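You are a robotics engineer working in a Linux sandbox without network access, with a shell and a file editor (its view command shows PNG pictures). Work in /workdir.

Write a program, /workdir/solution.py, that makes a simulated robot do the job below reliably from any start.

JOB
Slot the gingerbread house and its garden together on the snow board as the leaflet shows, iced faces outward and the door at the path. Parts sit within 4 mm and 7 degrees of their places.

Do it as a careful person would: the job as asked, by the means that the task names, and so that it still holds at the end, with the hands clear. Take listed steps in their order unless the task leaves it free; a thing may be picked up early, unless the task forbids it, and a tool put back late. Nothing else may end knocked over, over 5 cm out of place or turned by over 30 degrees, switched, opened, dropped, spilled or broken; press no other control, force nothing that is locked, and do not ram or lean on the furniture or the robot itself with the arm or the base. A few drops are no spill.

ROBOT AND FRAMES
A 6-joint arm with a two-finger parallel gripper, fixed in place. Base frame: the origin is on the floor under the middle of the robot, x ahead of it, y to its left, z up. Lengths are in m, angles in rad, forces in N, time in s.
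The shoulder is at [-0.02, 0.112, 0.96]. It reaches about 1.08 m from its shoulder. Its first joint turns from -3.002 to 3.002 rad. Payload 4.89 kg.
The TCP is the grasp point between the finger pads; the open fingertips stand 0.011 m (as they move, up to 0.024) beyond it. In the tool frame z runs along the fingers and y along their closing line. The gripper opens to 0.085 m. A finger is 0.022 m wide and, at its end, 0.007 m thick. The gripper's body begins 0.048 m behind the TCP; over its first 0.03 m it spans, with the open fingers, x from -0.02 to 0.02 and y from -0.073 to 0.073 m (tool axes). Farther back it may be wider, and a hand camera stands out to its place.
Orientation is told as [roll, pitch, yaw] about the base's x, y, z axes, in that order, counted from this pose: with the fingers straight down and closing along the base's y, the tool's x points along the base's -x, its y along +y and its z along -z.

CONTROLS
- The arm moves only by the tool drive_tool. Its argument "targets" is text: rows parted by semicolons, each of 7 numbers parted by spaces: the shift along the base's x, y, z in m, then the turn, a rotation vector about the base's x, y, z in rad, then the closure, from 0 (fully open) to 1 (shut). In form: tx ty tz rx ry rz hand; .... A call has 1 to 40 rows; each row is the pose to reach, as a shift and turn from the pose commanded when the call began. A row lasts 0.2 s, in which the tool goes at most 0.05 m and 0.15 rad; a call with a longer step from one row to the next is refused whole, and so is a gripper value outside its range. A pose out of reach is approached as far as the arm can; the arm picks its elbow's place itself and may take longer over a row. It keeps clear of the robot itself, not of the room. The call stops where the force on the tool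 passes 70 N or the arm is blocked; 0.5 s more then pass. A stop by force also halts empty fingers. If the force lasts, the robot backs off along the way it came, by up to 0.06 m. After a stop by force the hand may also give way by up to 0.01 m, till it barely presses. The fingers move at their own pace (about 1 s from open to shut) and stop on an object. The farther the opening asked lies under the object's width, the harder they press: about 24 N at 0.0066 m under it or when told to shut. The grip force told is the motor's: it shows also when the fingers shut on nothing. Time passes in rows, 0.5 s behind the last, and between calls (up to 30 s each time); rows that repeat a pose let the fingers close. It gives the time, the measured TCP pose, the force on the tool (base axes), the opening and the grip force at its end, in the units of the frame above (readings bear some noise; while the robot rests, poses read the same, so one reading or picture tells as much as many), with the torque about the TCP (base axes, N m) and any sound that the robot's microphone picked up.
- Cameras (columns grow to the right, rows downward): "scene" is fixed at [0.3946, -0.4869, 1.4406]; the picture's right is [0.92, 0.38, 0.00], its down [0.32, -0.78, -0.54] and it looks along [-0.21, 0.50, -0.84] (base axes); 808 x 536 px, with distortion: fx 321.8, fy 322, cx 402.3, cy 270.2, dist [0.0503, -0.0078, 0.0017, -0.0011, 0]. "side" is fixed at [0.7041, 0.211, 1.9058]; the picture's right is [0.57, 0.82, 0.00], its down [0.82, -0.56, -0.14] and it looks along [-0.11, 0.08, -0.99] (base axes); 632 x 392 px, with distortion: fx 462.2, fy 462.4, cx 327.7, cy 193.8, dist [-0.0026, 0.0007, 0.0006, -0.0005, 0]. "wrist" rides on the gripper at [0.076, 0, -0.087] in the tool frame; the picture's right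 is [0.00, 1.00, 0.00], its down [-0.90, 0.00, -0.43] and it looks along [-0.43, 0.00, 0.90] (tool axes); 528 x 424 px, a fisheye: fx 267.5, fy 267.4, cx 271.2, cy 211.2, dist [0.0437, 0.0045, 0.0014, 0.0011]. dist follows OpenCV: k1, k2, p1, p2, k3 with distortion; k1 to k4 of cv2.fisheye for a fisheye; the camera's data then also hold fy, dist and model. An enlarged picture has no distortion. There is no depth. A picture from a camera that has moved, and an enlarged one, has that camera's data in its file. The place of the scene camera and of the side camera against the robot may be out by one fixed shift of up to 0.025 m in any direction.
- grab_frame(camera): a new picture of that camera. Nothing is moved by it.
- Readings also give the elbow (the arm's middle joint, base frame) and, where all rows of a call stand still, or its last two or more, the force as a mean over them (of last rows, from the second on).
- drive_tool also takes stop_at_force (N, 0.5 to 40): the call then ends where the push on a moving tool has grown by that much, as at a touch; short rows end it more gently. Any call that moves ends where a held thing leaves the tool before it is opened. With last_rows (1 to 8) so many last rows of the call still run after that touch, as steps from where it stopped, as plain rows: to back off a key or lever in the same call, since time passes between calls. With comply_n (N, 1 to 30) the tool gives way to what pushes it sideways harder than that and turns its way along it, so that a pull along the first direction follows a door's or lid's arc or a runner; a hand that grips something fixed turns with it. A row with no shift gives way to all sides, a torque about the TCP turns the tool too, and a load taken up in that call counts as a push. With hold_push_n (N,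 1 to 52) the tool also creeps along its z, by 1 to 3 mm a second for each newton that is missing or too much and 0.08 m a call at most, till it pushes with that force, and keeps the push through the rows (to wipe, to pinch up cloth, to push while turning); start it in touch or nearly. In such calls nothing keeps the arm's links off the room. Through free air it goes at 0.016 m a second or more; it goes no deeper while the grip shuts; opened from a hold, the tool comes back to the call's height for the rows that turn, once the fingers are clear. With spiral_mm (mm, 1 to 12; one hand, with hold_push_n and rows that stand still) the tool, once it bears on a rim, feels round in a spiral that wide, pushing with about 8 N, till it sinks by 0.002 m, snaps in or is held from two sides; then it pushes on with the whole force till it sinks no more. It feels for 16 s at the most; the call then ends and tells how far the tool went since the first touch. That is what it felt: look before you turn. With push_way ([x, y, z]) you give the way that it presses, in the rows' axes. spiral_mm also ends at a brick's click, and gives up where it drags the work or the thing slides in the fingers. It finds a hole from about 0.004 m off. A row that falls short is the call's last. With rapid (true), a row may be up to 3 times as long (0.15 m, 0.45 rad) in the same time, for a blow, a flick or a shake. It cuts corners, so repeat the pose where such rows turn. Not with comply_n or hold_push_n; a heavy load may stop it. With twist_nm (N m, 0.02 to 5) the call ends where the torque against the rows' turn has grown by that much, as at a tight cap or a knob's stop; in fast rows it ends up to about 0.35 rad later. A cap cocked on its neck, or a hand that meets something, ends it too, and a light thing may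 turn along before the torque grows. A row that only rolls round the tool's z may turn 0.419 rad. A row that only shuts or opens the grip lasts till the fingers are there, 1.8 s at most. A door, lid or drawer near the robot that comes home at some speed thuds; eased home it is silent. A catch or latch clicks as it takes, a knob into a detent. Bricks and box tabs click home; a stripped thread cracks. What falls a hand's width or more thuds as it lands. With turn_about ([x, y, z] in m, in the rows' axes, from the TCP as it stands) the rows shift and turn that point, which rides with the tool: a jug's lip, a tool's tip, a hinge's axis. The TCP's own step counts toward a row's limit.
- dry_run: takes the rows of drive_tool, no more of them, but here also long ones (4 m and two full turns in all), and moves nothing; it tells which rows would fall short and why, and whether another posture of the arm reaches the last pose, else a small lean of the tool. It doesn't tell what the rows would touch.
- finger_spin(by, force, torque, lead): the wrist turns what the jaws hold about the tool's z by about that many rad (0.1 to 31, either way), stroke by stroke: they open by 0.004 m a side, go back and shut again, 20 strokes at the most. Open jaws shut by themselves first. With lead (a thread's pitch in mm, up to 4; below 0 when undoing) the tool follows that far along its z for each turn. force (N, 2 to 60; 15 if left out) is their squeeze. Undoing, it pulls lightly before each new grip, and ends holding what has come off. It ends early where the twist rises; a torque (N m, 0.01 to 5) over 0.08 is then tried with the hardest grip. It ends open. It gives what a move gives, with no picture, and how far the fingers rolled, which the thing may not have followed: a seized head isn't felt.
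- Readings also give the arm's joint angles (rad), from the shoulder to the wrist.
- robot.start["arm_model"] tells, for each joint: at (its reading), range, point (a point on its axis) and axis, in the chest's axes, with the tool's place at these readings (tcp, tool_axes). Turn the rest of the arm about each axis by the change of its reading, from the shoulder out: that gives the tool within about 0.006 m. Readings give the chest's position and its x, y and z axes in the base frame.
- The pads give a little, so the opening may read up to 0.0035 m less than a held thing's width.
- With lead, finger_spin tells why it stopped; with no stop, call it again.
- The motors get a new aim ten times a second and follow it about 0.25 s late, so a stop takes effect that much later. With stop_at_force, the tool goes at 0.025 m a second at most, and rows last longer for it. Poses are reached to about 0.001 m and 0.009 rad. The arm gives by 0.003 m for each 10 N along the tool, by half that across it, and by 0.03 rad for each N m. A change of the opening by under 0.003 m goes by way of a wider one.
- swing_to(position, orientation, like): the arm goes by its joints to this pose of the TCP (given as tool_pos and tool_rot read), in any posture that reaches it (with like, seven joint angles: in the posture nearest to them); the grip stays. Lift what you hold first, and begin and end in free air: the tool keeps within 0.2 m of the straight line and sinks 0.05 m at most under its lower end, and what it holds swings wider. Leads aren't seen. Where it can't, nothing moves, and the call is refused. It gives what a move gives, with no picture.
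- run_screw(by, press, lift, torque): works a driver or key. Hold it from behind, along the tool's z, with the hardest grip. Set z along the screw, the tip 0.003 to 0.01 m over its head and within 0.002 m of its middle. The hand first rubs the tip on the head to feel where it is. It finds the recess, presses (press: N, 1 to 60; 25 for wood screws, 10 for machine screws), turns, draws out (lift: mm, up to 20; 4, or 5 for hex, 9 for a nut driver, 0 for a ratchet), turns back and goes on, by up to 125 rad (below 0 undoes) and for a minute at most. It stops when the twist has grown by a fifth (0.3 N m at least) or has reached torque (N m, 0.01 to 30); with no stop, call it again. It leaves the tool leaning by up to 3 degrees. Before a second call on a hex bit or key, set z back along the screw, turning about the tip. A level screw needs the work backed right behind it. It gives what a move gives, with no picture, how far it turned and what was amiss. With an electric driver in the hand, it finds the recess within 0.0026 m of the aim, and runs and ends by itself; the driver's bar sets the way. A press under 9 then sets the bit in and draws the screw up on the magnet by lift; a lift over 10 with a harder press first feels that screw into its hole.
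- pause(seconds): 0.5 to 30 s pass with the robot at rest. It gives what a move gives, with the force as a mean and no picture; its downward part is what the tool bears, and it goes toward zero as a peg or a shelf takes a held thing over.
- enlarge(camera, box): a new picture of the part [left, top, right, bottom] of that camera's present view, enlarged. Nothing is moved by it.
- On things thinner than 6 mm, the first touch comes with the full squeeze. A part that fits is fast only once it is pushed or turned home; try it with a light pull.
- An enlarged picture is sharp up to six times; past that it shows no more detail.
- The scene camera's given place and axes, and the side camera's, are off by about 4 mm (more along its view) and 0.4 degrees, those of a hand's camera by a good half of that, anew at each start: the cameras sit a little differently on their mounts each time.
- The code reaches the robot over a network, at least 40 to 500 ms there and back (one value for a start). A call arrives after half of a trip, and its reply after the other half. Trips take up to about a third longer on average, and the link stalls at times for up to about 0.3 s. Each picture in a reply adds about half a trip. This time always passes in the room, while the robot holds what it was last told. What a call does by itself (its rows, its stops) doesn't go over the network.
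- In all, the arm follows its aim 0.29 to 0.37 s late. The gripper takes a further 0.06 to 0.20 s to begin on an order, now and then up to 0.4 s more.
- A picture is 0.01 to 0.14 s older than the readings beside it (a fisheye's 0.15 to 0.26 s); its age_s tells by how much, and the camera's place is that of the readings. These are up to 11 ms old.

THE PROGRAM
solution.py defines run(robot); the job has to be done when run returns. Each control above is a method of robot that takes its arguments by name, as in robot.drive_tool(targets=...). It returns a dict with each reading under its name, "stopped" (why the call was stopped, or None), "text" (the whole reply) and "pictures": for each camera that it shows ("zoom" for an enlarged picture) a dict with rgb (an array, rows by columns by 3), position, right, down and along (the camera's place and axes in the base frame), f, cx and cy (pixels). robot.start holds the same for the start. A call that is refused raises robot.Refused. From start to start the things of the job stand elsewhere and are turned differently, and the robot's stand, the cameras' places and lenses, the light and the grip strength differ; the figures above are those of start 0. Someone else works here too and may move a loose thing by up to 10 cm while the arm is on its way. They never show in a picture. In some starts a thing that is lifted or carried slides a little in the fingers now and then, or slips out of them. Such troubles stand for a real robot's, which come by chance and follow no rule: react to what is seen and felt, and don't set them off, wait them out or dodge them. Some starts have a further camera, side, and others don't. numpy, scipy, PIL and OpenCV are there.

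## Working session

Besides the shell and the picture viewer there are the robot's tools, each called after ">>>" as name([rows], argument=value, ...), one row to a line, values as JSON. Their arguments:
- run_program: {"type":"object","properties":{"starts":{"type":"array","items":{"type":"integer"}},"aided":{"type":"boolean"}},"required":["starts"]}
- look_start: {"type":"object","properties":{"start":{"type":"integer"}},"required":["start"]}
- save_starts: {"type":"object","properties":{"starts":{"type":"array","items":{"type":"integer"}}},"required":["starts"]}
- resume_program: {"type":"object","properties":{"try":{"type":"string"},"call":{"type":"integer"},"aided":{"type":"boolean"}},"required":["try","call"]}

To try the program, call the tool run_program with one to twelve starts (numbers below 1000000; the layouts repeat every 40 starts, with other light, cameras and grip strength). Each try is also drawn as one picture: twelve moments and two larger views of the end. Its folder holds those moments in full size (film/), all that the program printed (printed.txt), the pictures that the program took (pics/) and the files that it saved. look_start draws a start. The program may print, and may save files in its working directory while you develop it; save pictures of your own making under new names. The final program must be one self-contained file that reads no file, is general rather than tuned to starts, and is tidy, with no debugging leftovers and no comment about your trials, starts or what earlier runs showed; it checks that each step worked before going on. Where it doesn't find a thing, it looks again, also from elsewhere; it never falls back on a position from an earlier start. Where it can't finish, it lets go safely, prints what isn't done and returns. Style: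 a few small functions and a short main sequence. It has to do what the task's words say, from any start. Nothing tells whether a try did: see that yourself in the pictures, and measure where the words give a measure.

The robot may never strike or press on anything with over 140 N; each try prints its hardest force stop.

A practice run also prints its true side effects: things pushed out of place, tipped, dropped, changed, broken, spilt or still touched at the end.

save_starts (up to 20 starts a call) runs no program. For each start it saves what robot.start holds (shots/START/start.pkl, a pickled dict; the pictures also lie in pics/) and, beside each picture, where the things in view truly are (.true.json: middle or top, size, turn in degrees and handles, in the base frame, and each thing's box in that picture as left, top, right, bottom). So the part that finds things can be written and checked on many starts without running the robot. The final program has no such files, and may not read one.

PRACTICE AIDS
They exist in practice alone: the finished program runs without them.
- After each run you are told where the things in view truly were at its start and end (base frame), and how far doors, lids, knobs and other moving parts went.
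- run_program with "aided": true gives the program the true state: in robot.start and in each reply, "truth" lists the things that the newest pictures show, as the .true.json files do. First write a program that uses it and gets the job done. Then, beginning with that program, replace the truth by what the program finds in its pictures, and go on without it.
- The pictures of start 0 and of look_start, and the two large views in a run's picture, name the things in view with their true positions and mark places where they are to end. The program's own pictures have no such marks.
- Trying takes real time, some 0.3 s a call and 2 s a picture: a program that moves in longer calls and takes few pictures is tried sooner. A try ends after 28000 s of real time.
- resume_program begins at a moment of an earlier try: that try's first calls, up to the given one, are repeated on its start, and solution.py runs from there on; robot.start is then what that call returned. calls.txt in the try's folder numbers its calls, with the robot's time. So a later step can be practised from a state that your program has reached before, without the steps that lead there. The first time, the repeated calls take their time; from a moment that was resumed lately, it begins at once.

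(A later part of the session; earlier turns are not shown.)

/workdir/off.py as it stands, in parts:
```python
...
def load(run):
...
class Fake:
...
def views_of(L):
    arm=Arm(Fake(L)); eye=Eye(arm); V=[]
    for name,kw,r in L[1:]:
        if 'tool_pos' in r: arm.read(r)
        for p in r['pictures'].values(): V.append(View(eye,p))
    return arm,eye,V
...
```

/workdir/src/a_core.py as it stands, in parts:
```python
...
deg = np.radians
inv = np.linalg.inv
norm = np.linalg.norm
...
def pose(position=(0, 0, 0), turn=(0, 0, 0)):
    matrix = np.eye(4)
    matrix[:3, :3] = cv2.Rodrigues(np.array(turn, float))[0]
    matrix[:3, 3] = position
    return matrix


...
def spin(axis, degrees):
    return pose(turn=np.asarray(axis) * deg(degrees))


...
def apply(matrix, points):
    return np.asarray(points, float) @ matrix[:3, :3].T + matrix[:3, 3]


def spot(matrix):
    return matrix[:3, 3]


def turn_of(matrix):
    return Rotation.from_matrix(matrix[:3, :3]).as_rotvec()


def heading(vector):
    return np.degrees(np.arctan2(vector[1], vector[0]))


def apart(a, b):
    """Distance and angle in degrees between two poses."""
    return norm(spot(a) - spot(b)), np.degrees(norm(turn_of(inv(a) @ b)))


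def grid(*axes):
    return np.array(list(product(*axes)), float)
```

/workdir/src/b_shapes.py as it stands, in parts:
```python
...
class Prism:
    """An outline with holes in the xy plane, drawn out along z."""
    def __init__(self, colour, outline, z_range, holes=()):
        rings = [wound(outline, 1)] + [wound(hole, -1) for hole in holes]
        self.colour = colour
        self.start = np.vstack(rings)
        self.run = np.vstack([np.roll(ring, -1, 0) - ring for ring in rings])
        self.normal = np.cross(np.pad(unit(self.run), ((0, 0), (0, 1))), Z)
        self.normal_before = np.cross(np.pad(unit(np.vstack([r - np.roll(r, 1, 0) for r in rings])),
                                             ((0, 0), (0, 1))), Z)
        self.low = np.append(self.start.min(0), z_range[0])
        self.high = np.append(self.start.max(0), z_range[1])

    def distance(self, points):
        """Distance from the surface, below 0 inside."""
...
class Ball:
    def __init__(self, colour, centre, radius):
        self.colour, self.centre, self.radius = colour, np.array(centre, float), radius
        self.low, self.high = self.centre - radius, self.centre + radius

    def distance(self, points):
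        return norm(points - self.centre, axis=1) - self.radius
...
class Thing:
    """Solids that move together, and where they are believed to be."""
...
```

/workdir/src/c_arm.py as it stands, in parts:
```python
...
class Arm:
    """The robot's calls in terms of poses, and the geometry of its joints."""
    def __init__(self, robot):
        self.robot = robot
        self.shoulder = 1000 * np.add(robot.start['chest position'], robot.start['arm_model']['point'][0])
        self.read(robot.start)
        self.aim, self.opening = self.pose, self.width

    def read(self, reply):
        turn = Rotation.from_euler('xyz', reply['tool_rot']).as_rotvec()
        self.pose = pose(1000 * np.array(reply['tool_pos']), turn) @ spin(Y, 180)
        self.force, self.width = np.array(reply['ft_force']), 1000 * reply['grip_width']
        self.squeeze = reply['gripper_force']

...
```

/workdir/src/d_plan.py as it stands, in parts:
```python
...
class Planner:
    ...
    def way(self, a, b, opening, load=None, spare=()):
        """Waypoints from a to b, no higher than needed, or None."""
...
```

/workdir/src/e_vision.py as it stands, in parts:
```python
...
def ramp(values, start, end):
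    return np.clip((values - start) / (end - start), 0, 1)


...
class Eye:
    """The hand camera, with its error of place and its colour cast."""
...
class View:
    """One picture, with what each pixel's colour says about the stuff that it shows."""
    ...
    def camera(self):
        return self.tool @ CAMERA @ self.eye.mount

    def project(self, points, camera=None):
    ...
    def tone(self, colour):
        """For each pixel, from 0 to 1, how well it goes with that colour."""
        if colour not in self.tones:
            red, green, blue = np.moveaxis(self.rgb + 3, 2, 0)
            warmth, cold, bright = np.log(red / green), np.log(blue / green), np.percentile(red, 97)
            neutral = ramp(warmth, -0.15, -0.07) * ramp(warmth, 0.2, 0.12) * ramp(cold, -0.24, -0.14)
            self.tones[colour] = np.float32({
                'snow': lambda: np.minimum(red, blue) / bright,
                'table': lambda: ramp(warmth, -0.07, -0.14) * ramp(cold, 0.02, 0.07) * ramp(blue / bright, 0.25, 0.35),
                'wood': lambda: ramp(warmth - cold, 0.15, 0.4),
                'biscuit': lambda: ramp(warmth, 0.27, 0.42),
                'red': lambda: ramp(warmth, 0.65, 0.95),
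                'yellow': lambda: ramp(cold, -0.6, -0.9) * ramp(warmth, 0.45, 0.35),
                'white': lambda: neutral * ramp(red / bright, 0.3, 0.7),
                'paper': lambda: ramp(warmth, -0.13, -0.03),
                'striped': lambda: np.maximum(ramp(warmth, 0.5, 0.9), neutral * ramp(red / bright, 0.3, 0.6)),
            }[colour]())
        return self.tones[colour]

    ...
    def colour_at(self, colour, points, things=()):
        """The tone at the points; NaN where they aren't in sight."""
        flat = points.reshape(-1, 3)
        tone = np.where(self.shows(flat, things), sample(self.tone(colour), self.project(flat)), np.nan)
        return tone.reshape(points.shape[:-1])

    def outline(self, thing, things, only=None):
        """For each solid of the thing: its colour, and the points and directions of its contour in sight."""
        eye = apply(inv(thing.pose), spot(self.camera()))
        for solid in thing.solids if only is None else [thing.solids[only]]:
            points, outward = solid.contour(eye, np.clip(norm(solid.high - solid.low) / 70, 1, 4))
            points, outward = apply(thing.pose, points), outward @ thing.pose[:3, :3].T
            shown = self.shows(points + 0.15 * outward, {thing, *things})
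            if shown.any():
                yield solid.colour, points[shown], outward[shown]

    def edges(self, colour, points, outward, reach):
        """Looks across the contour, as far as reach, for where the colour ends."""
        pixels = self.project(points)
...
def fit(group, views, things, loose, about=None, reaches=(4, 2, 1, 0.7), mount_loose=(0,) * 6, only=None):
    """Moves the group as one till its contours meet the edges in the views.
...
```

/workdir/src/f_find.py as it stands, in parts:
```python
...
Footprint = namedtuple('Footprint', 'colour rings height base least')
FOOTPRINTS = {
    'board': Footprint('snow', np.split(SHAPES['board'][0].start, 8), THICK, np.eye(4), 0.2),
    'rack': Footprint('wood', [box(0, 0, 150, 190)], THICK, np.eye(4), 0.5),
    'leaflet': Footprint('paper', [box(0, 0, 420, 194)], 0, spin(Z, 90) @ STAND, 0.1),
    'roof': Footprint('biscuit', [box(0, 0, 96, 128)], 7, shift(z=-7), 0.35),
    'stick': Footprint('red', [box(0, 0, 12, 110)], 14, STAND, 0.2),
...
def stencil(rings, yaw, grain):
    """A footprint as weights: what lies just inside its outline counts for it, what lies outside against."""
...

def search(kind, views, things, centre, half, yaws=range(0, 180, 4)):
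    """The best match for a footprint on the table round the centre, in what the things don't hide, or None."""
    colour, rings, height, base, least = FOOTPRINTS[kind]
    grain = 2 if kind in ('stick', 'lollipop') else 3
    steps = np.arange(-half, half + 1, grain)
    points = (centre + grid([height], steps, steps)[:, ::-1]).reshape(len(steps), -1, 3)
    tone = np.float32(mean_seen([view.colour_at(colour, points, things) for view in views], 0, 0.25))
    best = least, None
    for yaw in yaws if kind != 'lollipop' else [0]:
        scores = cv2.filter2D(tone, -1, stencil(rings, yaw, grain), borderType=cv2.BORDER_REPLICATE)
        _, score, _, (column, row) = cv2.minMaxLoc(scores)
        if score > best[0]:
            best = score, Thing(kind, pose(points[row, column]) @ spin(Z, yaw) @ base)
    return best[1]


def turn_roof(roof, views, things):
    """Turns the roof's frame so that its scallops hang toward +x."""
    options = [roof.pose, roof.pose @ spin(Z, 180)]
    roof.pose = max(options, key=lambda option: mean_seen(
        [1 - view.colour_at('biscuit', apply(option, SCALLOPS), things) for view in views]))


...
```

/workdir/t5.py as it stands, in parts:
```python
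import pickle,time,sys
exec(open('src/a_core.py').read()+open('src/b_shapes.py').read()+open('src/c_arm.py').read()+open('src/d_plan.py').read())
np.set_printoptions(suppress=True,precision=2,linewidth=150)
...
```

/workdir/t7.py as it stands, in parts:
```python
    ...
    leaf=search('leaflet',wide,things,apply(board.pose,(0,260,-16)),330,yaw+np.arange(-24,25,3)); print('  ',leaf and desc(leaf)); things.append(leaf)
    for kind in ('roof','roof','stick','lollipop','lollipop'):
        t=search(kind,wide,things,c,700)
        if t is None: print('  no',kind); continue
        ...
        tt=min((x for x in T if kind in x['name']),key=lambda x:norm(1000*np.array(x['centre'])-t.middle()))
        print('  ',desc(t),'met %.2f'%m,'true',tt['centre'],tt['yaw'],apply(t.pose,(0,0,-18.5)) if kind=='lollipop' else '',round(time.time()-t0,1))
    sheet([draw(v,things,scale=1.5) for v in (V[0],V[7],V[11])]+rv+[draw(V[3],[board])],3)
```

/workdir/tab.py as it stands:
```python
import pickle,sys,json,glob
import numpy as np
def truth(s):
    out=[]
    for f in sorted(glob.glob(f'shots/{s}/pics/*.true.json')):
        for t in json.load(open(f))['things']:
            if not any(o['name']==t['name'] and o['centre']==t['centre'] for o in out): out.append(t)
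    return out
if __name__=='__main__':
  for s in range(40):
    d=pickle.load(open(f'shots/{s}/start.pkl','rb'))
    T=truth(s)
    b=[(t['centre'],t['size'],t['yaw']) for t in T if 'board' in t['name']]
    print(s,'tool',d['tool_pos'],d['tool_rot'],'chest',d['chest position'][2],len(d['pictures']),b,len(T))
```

View /workdir/tmp_m.png

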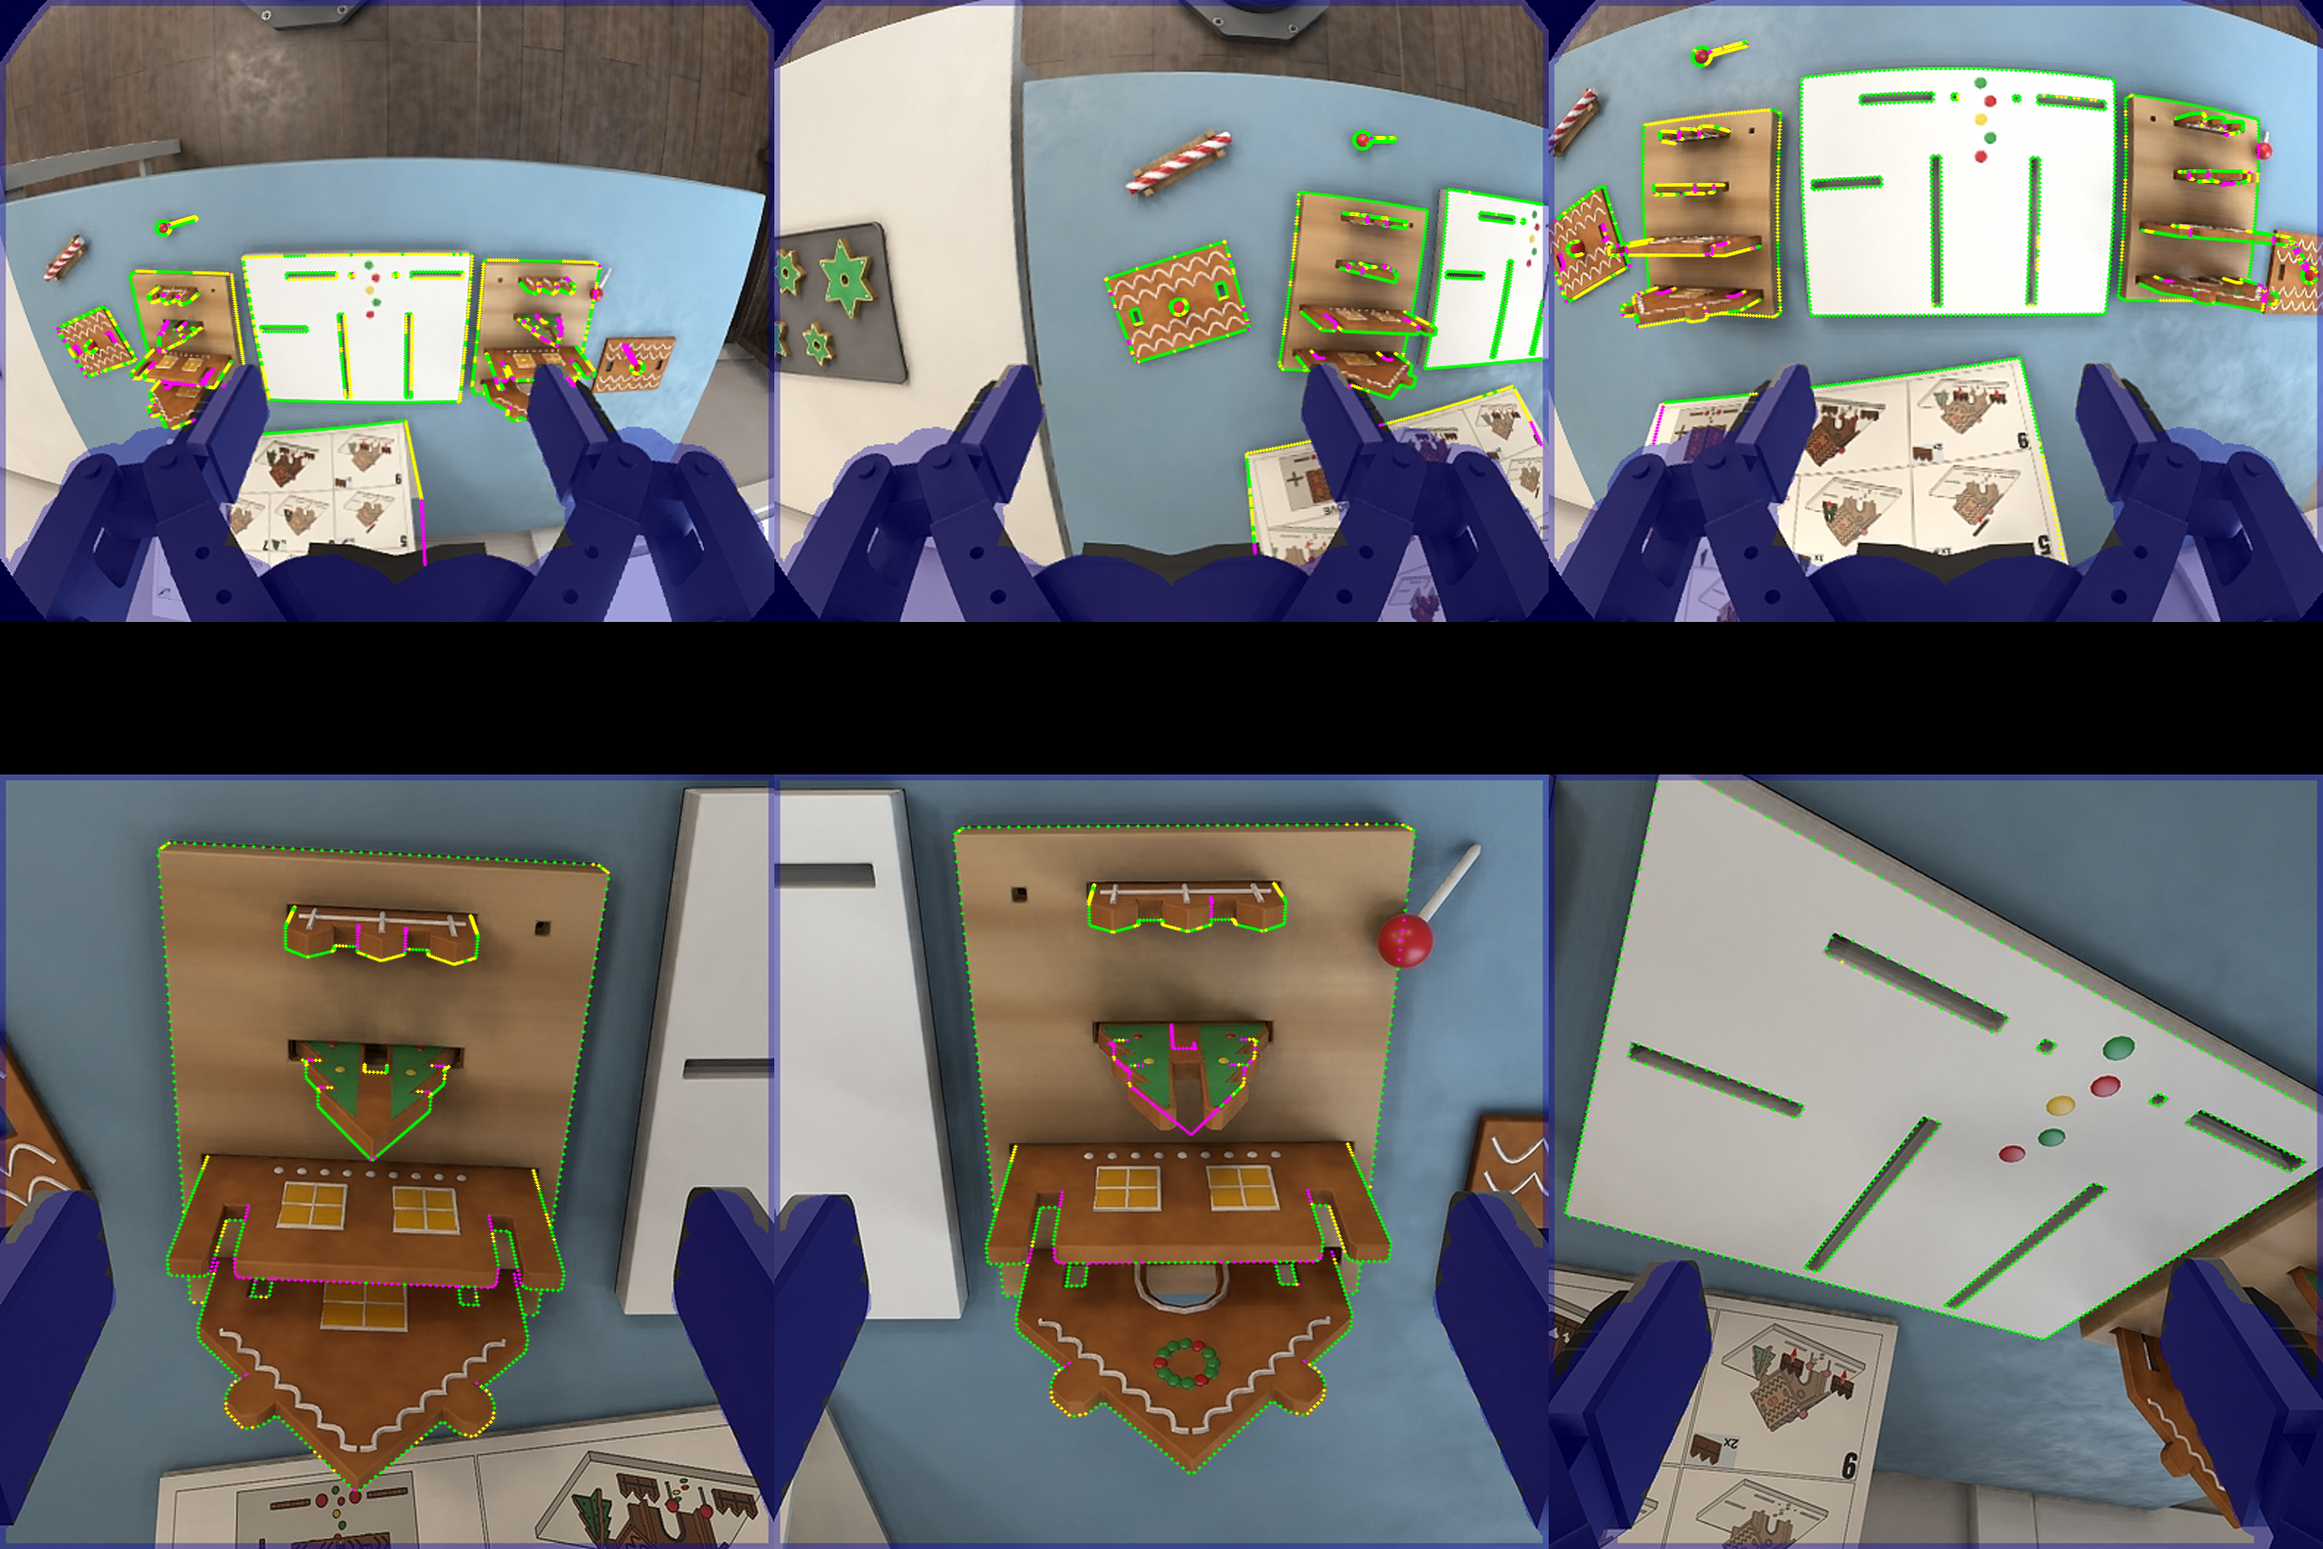

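```bash
cd /workdir && python - <<'E'
s=open('src/e_vision.py').read()
s=s.replace("'red': lambda: ramp(warmth, 0.65, 0.95),","'red': lambda: ramp(warmth + cold, 0.12, 0.6),")
s=s.replace("'yellow': lambda: ramp(cold, -0.6, -0.9) * ramp(warmth, 0.45, 0.35),","'yellow': lambda: ramp(warmth + cold, -0.35, -0.6),")
s=s.replace("np.maximum(ramp(warmth, 0.5, 0.9), neutral * ramp(red / bright, 0.3, 0.6)),","np.maximum(self.tone('red'), self.tone('white')),")
s=s.replace("""        return tone.reshape(points.shape[:-1])

""","""        return tone.reshape(points.shape[:-1])

    def laid_out(self, colour, points, things):
        \"\"\"The tone on a level grid of points; NaN where the hand or one of the things is in the way.\"\"\"
        eye, origin, grain = spot(self.camera()), points[0, 0], points[0, 1, 0] - points[0, 0, 0]
        covered = np.zeros(points.shape[:2], np.uint8)
        for corners in (apply(thing.pose, solid.corners) for thing in things for solid in thing.solids):
            if corners[:, 2].max() > origin[2] - 3:
                stretch = (eye[2] - origin[2]) / np.clip(eye[2] - corners[:, 2:], 20, eye[2] - origin[2])
                shadow = np.int32(np.round((eye + (corners - eye) * stretch - origin)[:, :2] / grain))
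                cv2.fillConvexPoly(covered, cv2.convexHull(shadow), 1)
        return np.where(covered, np.nan, self.colour_at(colour, points))

""")
open('src/e_vision.py','w').write(s)
s=open('src/b_shapes.py').read()
s=s.replace("        self.high = np.append(self.start.max(0), z_range[1])\n","        self.high = np.append(self.start.max(0), z_range[1])\n        self.corners = np.array([(x, y, z) for x, y in rings[0] for z in z_range])\n")
s=s.replace("self.centre - radius, self.centre + radius\n","self.centre - radius, self.centre + radius\n        self.corners = grid(*zip(self.low, self.high))\n")
open('src/b_shapes.py','w').write(s)
s=open('src/f_find.py').read()
old=s[s.index('def search('):s.index('def turn_roof')]
new='''def mosaic(colour, views, things, centre, half, grain):
    """A level grid of points round the centre, and the tone there by all views, the nearer counting more."""
    steps = np.arange(-half, half + 1, grain)
    points = centre + np.dstack(np.meshgrid(steps, steps, [0]))
    tones = np.array([view.laid_out(colour, points, things) for view in views])
    weights = np.array([(400 / norm(points - spot(view.camera()), axis=2)) ** 4 for view in views]) * ~np.isnan(tones)
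    return points, np.float32((np.nansum(tones * weights, 0) + 0.25e-3) / (weights.sum(0) + 1e-3))


def table_top(views, centre):
    """The outline of the blue table."""
    points, tone = mosaic('table', views, [], centre, 800, 5)
    blue = cv2.morphologyEx(np.uint8(tone > 0.6), cv2.MORPH_OPEN, np.ones((3, 3)))
    outline = max(cv2.findContours(blue, cv2.RETR_EXTERNAL, cv2.CHAIN_APPROX_SIMPLE)[0], key=cv2.contourArea)
    columns, rows = cv2.approxPolyDP(cv2.convexHull(outline), 1.5, True)[:, 0].T
    return Prism('table', points[rows, columns, :2], (centre[2] - 1000, centre[2] + 1000))


def search(kind, views, things, centre, half, yaws=range(0, 180, 4), within=None):
    """The best match for a footprint on the table round the centre, in what the things don't hide, or None."""
    colour, rings, height, base, least = FOOTPRINTS[kind]
    grain = 2 if kind == 'lollipop' else 3
    points, tone = mosaic(colour, views, things, centre + height * Z, half, grain)
    if within:
        outline = np.int32((within.start - points[0, 0, :2]) / grain)
        tone *= cv2.fillConvexPoly(np.zeros_like(tone), outline, 1)
    best = least, None
    for yaw in yaws if kind != 'lollipop' else [0]:
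        _, score, _, (column, row) = cv2.minMaxLoc(cv2.filter2D(tone, -1, stencil(rings, yaw, grain)))
        if score > best[0]:
            best = score, Thing(kind, pose(points[row, column]) @ spin(Z, yaw) @ base)
    search.score = best[0]
    return best[1]


'''
s=s.replace(old,new).replace("'roof': Footprint('biscuit'","'roof': Footprint('wood'")
open('src/f_find.py','w').write(s)
s=open('t7.py').read()
s=s.replace("t=search(kind,wide,things,c,700)","t=search(kind,wide,things,c,660,within=top); sc=search.score").replace("'met %.2f'%m","'met %.2f score %.2f'%(m,sc)")
s=s.replace("    for kind in ('roof','roof','stick','lollipop','lollipop'):","    top=table_top(wide,c); print('   top',top.low,top.high,len(top.start))\n    for kind in ('roof','roof','stick','lollipop','lollipop','roof','stick','lollipop'):")
open('t7.py','w').write(s)
E
python t7.py 34 0 4 9 17 29
```

```text
34 board [788. 199. 748.] yaw -90.0
0.9921568627450981 board [786.3 199.1 748.2] yaw -89.8
0.9973404255319149 board [789.5 200.3 747.8] yaw -90.2 [1.12 1.81 1.47] [ 0.01 -0.17  0.45] 1.2571380138397217
   rack [795.5 -42.7 747.7] yaw -94.2 -> rack [797.8 -43.9 747.7] yaw -93.6
   window 0.7751544758055517 fork -0.6340073824426257
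   rack [788.5 430.3 747.9] yaw -90.2 -> rack [789.4 430.9 747.6] yaw -90.0
   window 0.0 fork 0.4733755827505827
2.9684598445892334
   leaflet [1070.5   79.3  872.2] yaw 8.8
   top [ 579.52 -389.72 -260.19] [1264.52  795.28 1739.81] 11
   roof [ 815.2 -238.8  743.8] yaw -163.0 met 0.60 score 0.91 true [0.817, -0.238, 0.752] -163.0  7.9
   roof [855.6 612.4 743.5] yaw -1.3 met 0.53 score 0.88 true [0.855, 0.613, 0.752] -1.0  11.9
   stick [ 670.9 -237.7  755.6] yaw -61.9 met 0.48 score 0.40 true [0.673, -0.237, 0.754] 29.0  16.4
   lollipop [638.8 -45.5 749.6] yaw -81.1 met 0.65 score 0.86 true [0.637, -0.027, 0.746] 10.0 [636.04 -27.59 745.72] 19.5
   lollipop [731.9 507.7 752.2] yaw -30.8 met 0.35 score 0.44 true [0.718, 0.515, 0.755] -71.0 [716.   517.22 752.61] 22.5
  no roof
   stick [ 670.1 -237.8  756.8] yaw -62.1 met 0.53 score 0.22 true [0.673, -0.237, 0.754] 29.0  30.1
  no lollipop
0 board [641. 301. 748.] yaw -90.0
1.0 board [638.9 299.9 751.9] yaw -90.1
0.9849624060150376 board [639.9 300.1 747.9] yaw -90.1 [ 0.03 -1.14  4.18] [ 0.06 -0.09  0.01] 1.5091288089752197
   rack [652.6  66.1 747.9] yaw -86.1 -> rack [654.6  65.1 747.6] yaw -86.2
   window 0.7166680387781156 fork -0.6691623424759081
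   rack [665.2 533.1 747.9] yaw -90.1 -> rack [665.2 536.3 747.6] yaw -89.8
   window 0.0 fork 0.588608282908801
3.3509578704833984
   leaflet [944.9 374.8 872.5] yaw 8.9
   top [ 429.89 -294.85 -260.13] [1114.89  895.15 1739.87] 6
   roof [ 677.4 -167.1  743.7] yaw 32.4 met 0.58 score 0.91 true [0.678, -0.165, 0.752] 33.0  8.6
   roof [587.1 762.5 743.7] yaw 35.2 met 0.51 score 0.85 true [0.587, 0.762, 0.752] 35.0  12.7
   stick [ 557.7 -127.7  755.8] yaw 76.9 met 0.51 score 0.34 true [0.559, -0.127, 0.754] -13.0  17.4
   lollipop [513.1 532.  749.4] yaw 58.2 met 0.77 score 0.84 true [0.504, 0.516, 0.746] 148.0 [503.52 516.51 746.26] 20.0
   lollipop [666.6 -37.6 749.2] yaw -32.4 met 0.71 score 0.81 true [0.652, -0.027, 0.746] -152.0 [651.18 -27.79 746.48] 22.4
  no roof
   stick [ 558.3 -127.6  755.4] yaw 77.1 met 0.66 score 0.23 true [0.559, -0.127, 0.754] -13.0  29.8
  no lollipop
4 board [740. 349. 748.] yaw -90.0
0.9979959919839679 board [740.4 350.8 746.2] yaw -90.2
0.9859926918392204 board [740.4 350.3 747.9] yaw -90.2 [ 0.63 -0.06 -4.11] [ 0.04 -0.23  0.12] 1.1578490734100342
   rack [659.4 113.3 747.7] yaw -94.2 -> rack [659.6 112.9 747.9] yaw -92.5
   window 0.6963295731970277 fork -0.6228878648233487
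   rack [706.4 580.3 748.1] yaw -86.2 -> rack [709.  585.  747.5] yaw -85.5
   window 0.0 fork 0.5270885175968717
2.853307008743286
   leaflet [1036.4  364.2  872.4] yaw 2.8
   top [ 530.38 -239.72 -260.1 ] [1130.38  945.28 1739.9 ] 4
   roof [957.7 -51.3 743.3] yaw 140.6 met 0.58 score 0.86 true [0.958, -0.049, 0.752] 141.0  7.3
   roof [742.7 797.9 743.6] yaw 122.6 met 0.47 score 0.85 true [0.741, 0.798, 0.752] 123.0  11.1
   stick [654.5 -42.7 755.2] yaw -58.2 met 0.50 score 0.36 true [0.655, -0.042, 0.754] 32.0  15.5
   lollipop [578.7 461.3 749.3] yaw 76.8 met 0.67 score 0.85 true [0.575, 0.443, 0.746] 167.0 [574.54 443.57 745.85] 17.9
   lollipop [871.7 603.  748.3] yaw 150.3 met 0.53 score 0.74 true [0.888, 0.597, 0.746] -113.0 [887.73 593.82 746.94] 28.9
  no roof
   stick [654.7 -42.9 754.5] yaw -58.3 met 0.53 score 0.23 true [0.655, -0.042, 0.754] 32.0  37.0
  no lollipop
9 board [593. 250. 748.] yaw -90.0
0.996078431372549 board [591.4 250.1 746.2] yaw -90.0
0.9931074095347502 board [589.6 249.8 747.6] yaw -89.5 [-0.81 -0.79 -2.4 ] [ 0.17  0.14 -0.47] 1.2451813220977783
   rack [631.6 -23.2 747.7] yaw -73.5 -> rack [634.4 -23.1 747.5] yaw -74.6
   window 0.6802619157475144 fork -0.35317460317460314
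   rack [642.6 503.8 747.5] yaw -81.5 -> rack [642.8 505.6 747.4] yaw -81.8
   window 0.0 fork 0.47748106815464325
2.656489133834839
   leaflet [894.6 350.9 872. ] yaw 9.5
   top [ 374.63 -345.18 -260.4 ] [1064.63  844.82 1739.6 ] 5
   roof [ 638.2 -242.2  743. ] yaw 158.1 met 0.43 score 0.86 true [0.636, -0.24, 0.752] 158.0  6.9
   roof [505.  732.5 743.6] yaw 128.6 met 0.38 score 0.81 true [0.508, 0.733, 0.752] 128.0  10.7
   stick [476.4 -85.4 754.4] yaw 74.7 met 0.36 score 0.34 true [0.477, -0.083, 0.754] -15.0  15.0
   lollipop [740.3 291.5 747.6] yaw 88.2 met 0.57 score 0.75 true [0.741, 0.273, 0.746] 177.0 [739.76 273.37 744.  ] 18.0
   lollipop [440.7 289.  749.1] yaw 97.7 met 0.54 score 0.72 true [0.446, 0.273, 0.746] -170.0 [442.94 272.3  741.4 ] 21.4
  no roof
   stick [476.  -84.9 757.6] yaw 73.2 met 0.45 score 0.24 true [0.477, -0.083, 0.754] -15.0  28.7
  no lollipop
17 board [737. 151. 748.] yaw -90.0
0.9779559118236473 board [737.9 150.  747.7] yaw -89.6
0.9948036951501155 board [740.1 150.1 749.5] yaw -90.0 [ 0.37  3.05 -2.87] [ 0.12 -0.14  0.25] 1.3281137943267822
   rack [708.3 -80.9 749.4] yaw -90.0 -> rack [709.6 -82.3 749.4] yaw -91.5
   window 0.6855316649475224 fork -0.622956326987682
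   rack [719.9 422.1 749.5] yaw -86.0 -> rack [723.1 425.4 749.3] yaw -86.5
   window 0.0 fork 0.4322916666666667
3.0318145751953125
   leaflet [1057.1  201.3  874. ] yaw -6.0
   top [ 525.07 -444.88 -258.52] [1130.07  745.12 1741.48] 5
   roof [ 782.1 -298.4  745.3] yaw 149.2 met 0.56 score 0.86 true [0.782, -0.297, 0.752] 149.0  7.2
   roof [807.1 609.4 745.2] yaw -103.6 met 0.43 score 0.80 true [0.807, 0.61, 0.752] -104.0  10.7
   stick [ 588.9 -263.8  757.2] yaw -75.9 met 0.57 score 0.36 true [0.589, -0.263, 0.754] 15.0  14.8
   lollipop [732.1 337.5 750.2] yaw -17.4 met 0.80 score 0.77 true [0.716, 0.344, 0.753] 70.0 [715.2  342.85 755.4 ] 17.2
   lollipop [898.3  64.4 750.4] yaw -18.9 met 0.62 score 0.74 true [0.882, 0.072, 0.746] 70.0 [881.38  70.21 745.83] 19.8
  no roof
   stick [ 589.2 -264.   757. ] yaw -76.1 met 0.62 score 0.21 true [0.589, -0.263, 0.754] 15.0  26.6
  no lollipop
29 board [788. 151. 748.] yaw -90.0
0.9075975359342916 board [788.  151.4 749.9] yaw -89.9
0.9954154727793696 board [789.6 150.3 747.6] yaw -90.2 [ 0.09 -1.04  2.25] [ 0.   -0.27  0.25] 1.66080641746521
   rack [ 828.8 -116.7  747.4] yaw -98.2 -> rack [ 829.  -116.6  747.4] yaw -98.5
   window 0.6461761164638735 fork -0.6092661230541142
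   rack [833.5 425.3 747.7] yaw -74.2 -> rack [833.9 429.7 747.2] yaw -74.1
   window 0.0 fork 0.5215856202856683
3.835421323776245
   leaflet [1097.6   65.4  872. ] yaw 2.8
   top [ 579.64 -444.74 -260.42] [1269.64  750.26 1739.58] 6
   roof [ 900.8 -303.8  743.3] yaw -0.2 met 0.50 score 0.86 true [0.902, -0.303, 0.752] 0.0  8.9
   roof [898.4 632.3 743.2] yaw 153.2 met 0.25 score 0.77 true [0.897, 0.633, 0.752] 154.0  13.1
   stick [ 640.2 -240.8  754.5] yaw 75.2 met 0.53 score 0.34 true [0.642, -0.241, 0.754] -14.0  17.1
   lollipop [ 644.9 -148.7  748.8] yaw -37.4 met 0.72 score 0.82 true [0.632, -0.138, 0.746] 53.0 [ 630.35 -137.65  745.86] 19.2
   lollipop [598.6  87.2 748.9] yaw -173.9 met 0.65 score 0.77 true [0.618, 0.089, 0.746] -84.0 [616.86  89.17 746.42] 21.2
  no roof
   stick [ 640.  -241.8  754.5] yaw 74.3 met 0.51 score 0.23 true [0.642, -0.241, 0.754] -14.0  27.8
  no lollipop
```

```bash
cd /workdir && cat > t8.py <<'E'
exec(open('off.py').read())
for s in (17,9,0,4):
    L=load(f'010_start{s}'); arm=Arm(Fake(L)); eye=Eye(arm); t=0; out=[]
    for name,kw,r in L[1:]:
        if name=='drive_tool': arm.read(r); t=r['time_s']
        for p in r['pictures'].values():
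            v=View(eye,p); d=inv(arm.pose)@v.tool
            out.append('%.2f/%.2f(%.2f)'%(*apart(arm.pose,v.tool),p['age_s']))
    print(s,*out)
    print(L[2][2].keys())
    arm,eye,V=views_of(L)
    board=search('board',V[:1],[],np.array([680,250,740]),450,range(-130,-49,4))
    fit([board],V[:1],[],(10,10,3,.1,.1,4),reaches=(10,5,3))
    fit([board],V[1:5],[],(10,10,10,.02,.02,4),reaches=(8,5,3,1.5,1,.7),mount_loose=(4,4,4,.4,.4,.4))
    for VV in (V[1:5],V[1:5]+[V[5],V[8],V[11]],V):
        m=fit([board],VV,[],(10,10,10,.02,.02,4),reaches=(1.5,1,.7),mount_loose=(4,4,4,.4,.4,.4)); print('  %.2f'%m,spot(board.pose),'%.2f'%heading(board.pose[:3,0]),spot(eye.mount),np.degrees(turn_of(eye.mount)))
    for v in V:
        b=Thing('board',board.pose); m=fit([b],[v],[],(3,3,3,.02,.02,1),reaches=(1.5,1,.7)); d=inv(board.pose)@b.pose
        print('      %.2f'%m,spot(d),np.degrees(turn_of(d))[2:],v.picture.get('model',''))
E
python t8.py
```

```text
17 0.27/0.06(0.19) 0.45/0.08(0.19) 0.44/0.06(0.19) 0.61/0.05(0.19) 0.10/0.02(0.21) 0.35/0.06(0.21) 0.48/0.08(0.20) 0.19/0.08(0.19) 0.15/0.03(0.18) 0.14/0.03(0.20) 0.07/0.05(0.20) 0.28/0.03(0.18)
dict_keys(['stopped', 'text', 'taken', 'truth', 'pictures'])
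  0.99 [740.06 150.11 757.48] -89.97 [ 0.4   3.06 -2.88] [ 0.12 -0.14  0.26]
  0.93 [740.05 150.12 757.44] -89.92 [ 0.33  2.69 -2.7 ] [ 0.04 -0.12  0.21]
  0.93 [740.05 150.14 757.41] -89.92 [-0.01  2.16 -2.61] [-0.06 -0.06  0.21]
      0.96 [ 0.71 -1.03  1.45] [0.04] fisheye
      1.00 [-0.1   0.09  0.16] [-0.01] 
      0.99 [-0.06  0.07 -0.23] [0.09] 
      1.00 [-0.02 -0.1   0.17] [-0.04] 
      0.99 [ 0.07  0.01 -0.1 ] [0.01] 
      0.91 [ 0.75 -0.58  1.06] [-0.05] fisheye
      0.98 [-0.12  0.06  0.1 ] [-0.01] 
      0.99 [ 0.15 -0.77 -0.34] [-0.05] fisheye
      0.90 [ 0.44 -0.23 -0.77] [-0.09] fisheye
      0.83 [ 0.1   0.37 -0.24] [-0.05] 
      0.98 [ 0.09 -0.54 -0.29] [-0.06] fisheye
      0.99 [ 1.05 -0.29 -0.73] [-0.06] fisheye
9 0.51/0.18(0.21) 0.37/0.20(0.21) 0.55/0.12(0.21) 0.28/0.19(0.20) 0.32/0.17(0.23) 0.50/0.11(0.22) 0.56/0.12(0.22) 0.31/0.17(0.21) 0.40/0.07(0.22) 0.40/0.07(0.21) 0.16/0.21(0.22) 0.65/0.05(0.21)
dict_keys(['stopped', 'text', 'taken', 'truth', 'pictures'])
  0.99 [589.63 249.83 755.6 ] -89.53 [-0.81 -0.76 -2.4 ] [ 0.18  0.14 -0.49]
  0.99 [589.59 250.   755.57] -89.96 [-0.34 -1.12 -2.29] [ 0.11  0.05 -0.09]
  0.96 [589.52 250.   755.31] -89.98 [-0.05 -2.19 -2.07] [-0.07  0.01 -0.09]
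      1.00 [ 0.08 -0.4  -0.25] [0.03] fisheye
      0.99 [ 0.12  0.17 -0.2 ] [-0.01] 
      0.98 [-0.07 -0.05  0.05] [0.02] 
      1.00 [-0.31  0.09 -0.07] [0.06] 
      0.99 [-0.29  0.37  0.13] [0.05] 
      1.00 [ 0.46 -0.45  0.42] [0.03] fisheye
      0.99 [-0.18 -0.35  0.65] [0.11] 
      1.00 [ 0.9  -1.24  0.63] [0.09] fisheye
      0.99 [ 0.22 -0.34  0.11] [-0.04] fisheye
      0.98 [ 0.13  0.13 -0.03] [-0.05] 
      1.00 [ 0.52 -0.44 -0.98] [-0.1] fisheye
      1.00 [ 0.53 -0.36 -0.7 ] [0.01] fisheye
0 0.23/0.11(0.22) 0.52/0.09(0.24) 0.59/0.02(0.24) 0.32/0.11(0.22) 0.19/0.16(0.22) 0.30/0.07(0.24) 0.23/0.06(0.25) 0.47/0.08(0.22) 0.21/0.11(0.24) 0.22/0.12(0.23) 0.17/0.09(0.22) 0.47/0.12(0.24)
dict_keys(['stopped', 'text', 'taken', 'truth', 'pictures'])
  0.99 [639.89 300.15 755.87] -90.06 [ 0.04 -1.16  4.18] [ 0.06 -0.1  -0.01]
  0.97 [639.86 300.12 755.84] -89.99 [-0.25 -1.47  4.28] [-0.   -0.03 -0.07]
  0.96 [639.84 300.12 755.82] -89.99 [-0.62 -2.01  4.41] [-0.11  0.04 -0.06]
      1.00 [ 0.75 -0.24  0.21] [0.02] fisheye
      1.00 [-0.15  0.2  -0.14] [-0.03] 
      1.00 [ 0.06  0.1  -0.29] [-0.01] 
      1.00 [-0.17 -0.18  0.26] [0.04] 
      1.00 [ 0.07 -0.04 -0.12] [0.02] 
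      1.00 [ 0.77 -0.63  1.16] [-0.] fisheye
      1.00 [-0.13 -0.25  0.31] [0.04] 
      0.99 [ 0.63 -0.89  0.9 ] [-0.03] fisheye
      1.00 [ 0.43 -0.4  -0.64] [-0.02] fisheye
      1.00 [ 0.16  0.18 -0.25] [-0.03] 
      1.00 [ 0.23 -1.21  0.51] [0.07] fisheye
      1.00 [ 0.45 -0.31 -0.23] [-0.] fisheye
4 0.31/0.12(0.17) 0.51/0.18(0.17) 0.20/0.13(0.18) 0.23/0.07(0.19) 0.41/0.08(0.17) 0.15/0.12(0.17) 0.21/0.11(0.17) 0.33/0.03(0.16) 0.39/0.10(0.19) 0.38/0.10(0.18) 0.22/0.13(0.16) 0.33/0.14(0.15)
dict_keys(['stopped', 'text', 'taken', 'truth', 'pictures'])
  0.99 [740.38 350.21 755.9 ] -90.27 [ 0.7  -0.11 -4.12] [ 0.03 -0.25  0.16]
  0.90 [740.35 350.34 755.99] -90.13 [ 0.   -0.44 -4.12] [-0.04 -0.1   0.06]
  0.91 [740.32 350.5  756.01] -90.01 [-0.21 -1.04 -3.95] [-0.16 -0.06 -0.05]
      1.00 [ 0.34 -0.96  0.96] [-0.04] fisheye
      0.98 [-0.4   0.17 -0.4 ] [-0.02] 
      0.98 [ 0.04  0.1  -0.04] [-0.03] 
      0.99 [-0.03 -0.23  0.32] [-0.01] 
      1.00 [ 0.13  0.01 -0.17] [0.01] 
      0.85 [ 0.6  -0.94  0.3 ] [-0.01] fisheye
      0.96 [-0.23 -0.23  0.55] [0.04] 
      0.98 [ 1.83 -1.2   1.86] [-0.06] fisheye
      0.86 [ 0.56 -0.61 -0.55] [0.02] fisheye
      0.97 [ 0.08 -0.2  -0.06] [-0.02] 
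      0.75 [-0.16 -1.34 -0.02] [0.06] fisheye
      1.00 [ 0.37 -0.19 -0.77] [-0.] fisheye
```

```bash
cd /workdir && cat > t8.py <<'E'
exec(open('off.py').read())
from scipy.optimize import least_squares
for s in (17,9,0,4,29,34):
    L=load(f'010_start{s}'); arm=Arm(Fake(L)); eye=Eye(arm); t=0; out=[]
    for name,kw,r in L[1:]:
        if name=='drive_tool': arm.read(r); t=r['time_s']
        for p in r['pictures'].values():
            v=View(eye,p); d=inv(arm.pose)@v.tool
            out.append([*spot(d),*np.degrees(turn_of(d))])
    print(s,'chest',L[0][2]['chest position'],'d mean',np.mean(out,0),'sd',np.std(out,0))
    arm,eye,V=views_of(L)
    board=search('board',V[:1],[],np.array([680,250,740]),450,range(-130,-49,4))
    fit([board],V[:1],[],(10,10,3,.1,.1,4),reaches=(10,5,3))
    fit([board],V[1:5],[],(10,10,10,.02,.02,4),reaches=(8,5,3,1.5,1,.7),mount_loose=(4,4,4,.4,.4,.4))
    E=[v.edges(*c,2) for v in V for c in v.outline(board,[])]
    def res(x,split=False):
        out=[]
        for e in E:
            v=e.view; c=np.array([v.picture['cx'],v.picture['cy']]); fish='model' in v.picture
            uv=v.project(apply(board.pose@pose(x[:3],deg(x[3:6]))@inv(board.pose),e.points),v.camera()@pose(x[6:9],deg(x[9:12])))
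            uv=(uv-c)*(1+x[12]/100)+c+(x[13:15] if fish else x[15:17])
            out.append((np.sum((uv-e.pixels)*e.normals,1)/np.maximum(e.scale,1.5))[e.found])
        return out if split else np.concatenate(out)
    for free in ([0,1,2,5,6,7,8,9,10,11,13,14],[0,1,2,5,6,7,8,9,10,11,13,14,15,16],[0,1,2,5,6,7,8,9,10,11,12,13,14],list(range(15))):
        def f(y):
            x=np.zeros(17); x[free]=y; return res(x)
        r=least_squares(f,np.zeros(len(free)),loss='soft_l1',f_scale=.1); x=np.zeros(17); x[free]=r.x
        b=board.pose@pose(x[:3],deg(x[3:6])); m=eye.mount@pose(x[6:9],deg(x[9:12]))
        print('   cost %.1f'%r.cost,spot(b),'%.2f'%heading(b[:3,0]),x[3:5],spot(m),np.degrees(turn_of(m)),x[12:])
E
python t8.py
```

```text
17 chest [-0.0001, 0.0002, 0.9599] d mean [-0.07 -0.06  0.01  0.02  0.   -0.  ] sd [0.2  0.18 0.19 0.03 0.04 0.03]
   cost 51.7 [740.07 150.13 757.45] -89.96 [0. 0.] [ 0.69  2.9  -2.78] [ 0.09 -0.2   0.22] [ 0.   -0.47 -0.47  0.    0.  ]
   cost 50.9 [740.05 150.15 757.49] -89.97 [0. 0.] [ 0.85  2.73 -2.81] [ 0.15 -0.15  0.22] [ 0.   -0.17 -0.84  0.67 -0.84]
   cost 51.7 [740.07 150.13 757.44] -89.96 [0. 0.] [ 0.69  2.9  -2.84] [ 0.09 -0.2   0.22] [ 0.02 -0.48 -0.47  0.    0.  ]
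   cost 51.6 [740.06 150.13 757.45] -89.96 [0.03 0.01] [ 0.7   2.83 -2.84] [ 0.08 -0.2   0.22] [ 0.02 -0.48 -0.46  0.    0.  ]
9 chest [-0.0001, 0.0001, 0.9601] d mean [ 0.06  0.29 -0.   -0.01  0.07 -0.07] sd [0.23 0.15 0.17 0.08 0.05 0.06]
   cost 37.7 [589.66 250.05 755.57] -90.00 [0. 0.] [ 0.56 -1.15 -2.22] [ 0.12 -0.13 -0.09] [ 0.   -0.42 -0.55  0.    0.  ]
   cost 35.0 [589.63 250.06 755.59] -90.01 [0. 0.] [ 0.87 -1.37 -2.13] [ 0.24 -0.01 -0.08] [ 0.    0.33 -1.21  1.57 -1.48]
   cost 37.4 [589.64 250.05 755.54] -90.00 [0. 0.] [ 0.57 -1.12 -2.46] [ 0.12 -0.13 -0.09] [ 0.07 -0.43 -0.55  0.    0.  ]
   cost 37.4 [589.63 250.04 755.54] -90.00 [0.02 0.01] [ 0.56 -1.17 -2.46] [ 0.11 -0.13 -0.09] [ 0.07 -0.42 -0.54  0.    0.  ]
0 chest [-0.0001, 0.0001, 0.96] d mean [ 0.07  0.06 -0.05  0.   -0.02 -0.07] sd [0.2  0.19 0.2  0.04 0.05 0.03]
   cost 42.0 [639.89 300.14 755.92] -90.00 [0. 0.] [ 0.03 -1.24  4.33] [ 0.04 -0.09 -0.08] [ 0.   -0.44 -0.47  0.    0.  ]
   cost 41.4 [639.88 300.12 755.97] -89.99 [0. 0.] [-0.07 -1.4   4.33] [ 0.11 -0.12 -0.08] [ 0.   -0.6  -0.86 -0.36 -0.88]
   cost 38.8 [639.89 300.15 755.82] -90.00 [0. 0.] [ 0.07 -1.25  3.74] [ 0.04 -0.1  -0.08] [ 0.21 -0.45 -0.46  0.    0.  ]
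   cost 38.2 [639.86 300.16 755.8 ] -90.00 [ 0.08 -0.01] [ 0.09 -1.41  3.74] [ 0.02 -0.1  -0.08] [ 0.21 -0.46 -0.43  0.    0.  ]
4 chest [0.0001, 0.0001, 0.96] d mean [-0.07  0.2  -0.07 -0.06 -0.04  0.01] sd [0.16 0.13 0.1  0.06 0.05 0.04]
   cost 50.1 [740.37 350.52 755.89] -90.03 [0. 0.] [ 0.47 -0.15 -3.94] [ 0.03 -0.19 -0.07] [ 0.   -0.38 -0.63  0.    0.  ]
   cost 50.0 [740.37 350.53 755.88] -90.04 [0. 0.] [ 0.53 -0.16 -3.94] [ 0.02 -0.17 -0.07] [ 0.   -0.25 -0.62  0.25  0.  ]
   cost 49.7 [740.37 350.53 755.87] -90.03 [0. 0.] [ 0.44 -0.18 -4.25] [ 0.02 -0.19 -0.07] [ 0.09 -0.38 -0.64  0.    0.  ]
   cost 48.7 [740.38 350.53 755.93] -90.03 [0.1  0.04] [ 0.4  -0.5  -4.21] [-0.04 -0.18 -0.07] [ 0.08 -0.38 -0.59  0.    0.  ]
29 chest [0.0001, 0.0, 0.9597] d mean [ 0.01 -0.03 -0.07 -0.07  0.05  0.04] sd [0.35 0.19 0.14 0.05 0.05 0.03]
   cost 49.8 [789.7  150.21 755.57] -90.02 [0. 0.] [-0.12 -1.43  2.38] [-0.07 -0.23  0.07] [ 0.   -0.43 -0.41  0.    0.  ]
   cost 49.2 [789.69 150.21 755.58] -90.02 [0. 0.] [-0.25 -1.57  2.4 ] [-0.03 -0.28  0.07] [ 0.   -0.76 -0.69 -0.69 -0.6 ]
   cost 49.5 [789.69 150.22 755.52] -90.02 [0. 0.] [-0.11 -1.47  2.19] [-0.07 -0.23  0.07] [ 0.07 -0.43 -0.42  0.    0.  ]
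   cost 49.3 [789.68 150.21 755.51] -90.02 [0.03 0.02] [-0.13 -1.55  2.2 ] [-0.09 -0.22  0.07] [ 0.07 -0.42 -0.4   0.    0.  ]
34 chest [0.0002, -0.0, 0.9601] d mean [ 0.11 -0.2   0.01 -0.02  0.07  0.07] sd [0.2  0.27 0.13 0.06 0.05 0.04]
   cost 40.3 [789.49 200.34 755.76] -89.99 [0. 0.] [1.25 1.62 1.65] [-0.03 -0.18  0.21] [ 0.   -0.68 -0.46  0.    0.  ]
   cost 40.0 [789.49 200.34 755.79] -90.00 [0. 0.] [1.35 1.54 1.65] [ 0.01 -0.14  0.21] [ 0.   -0.43 -0.68  0.51 -0.49]
   cost 40.0 [789.49 200.33 755.73] -89.99 [0. 0.] [1.25 1.6  1.44] [-0.03 -0.18  0.21] [ 0.07 -0.68 -0.46  0.    0.  ]
   cost 39.9 [789.49 200.32 755.73] -89.99 [0.02 0.02] [1.21 1.53 1.45] [-0.04 -0.17  0.21] [ 0.07 -0.67 -0.44  0.    0.  ]
```

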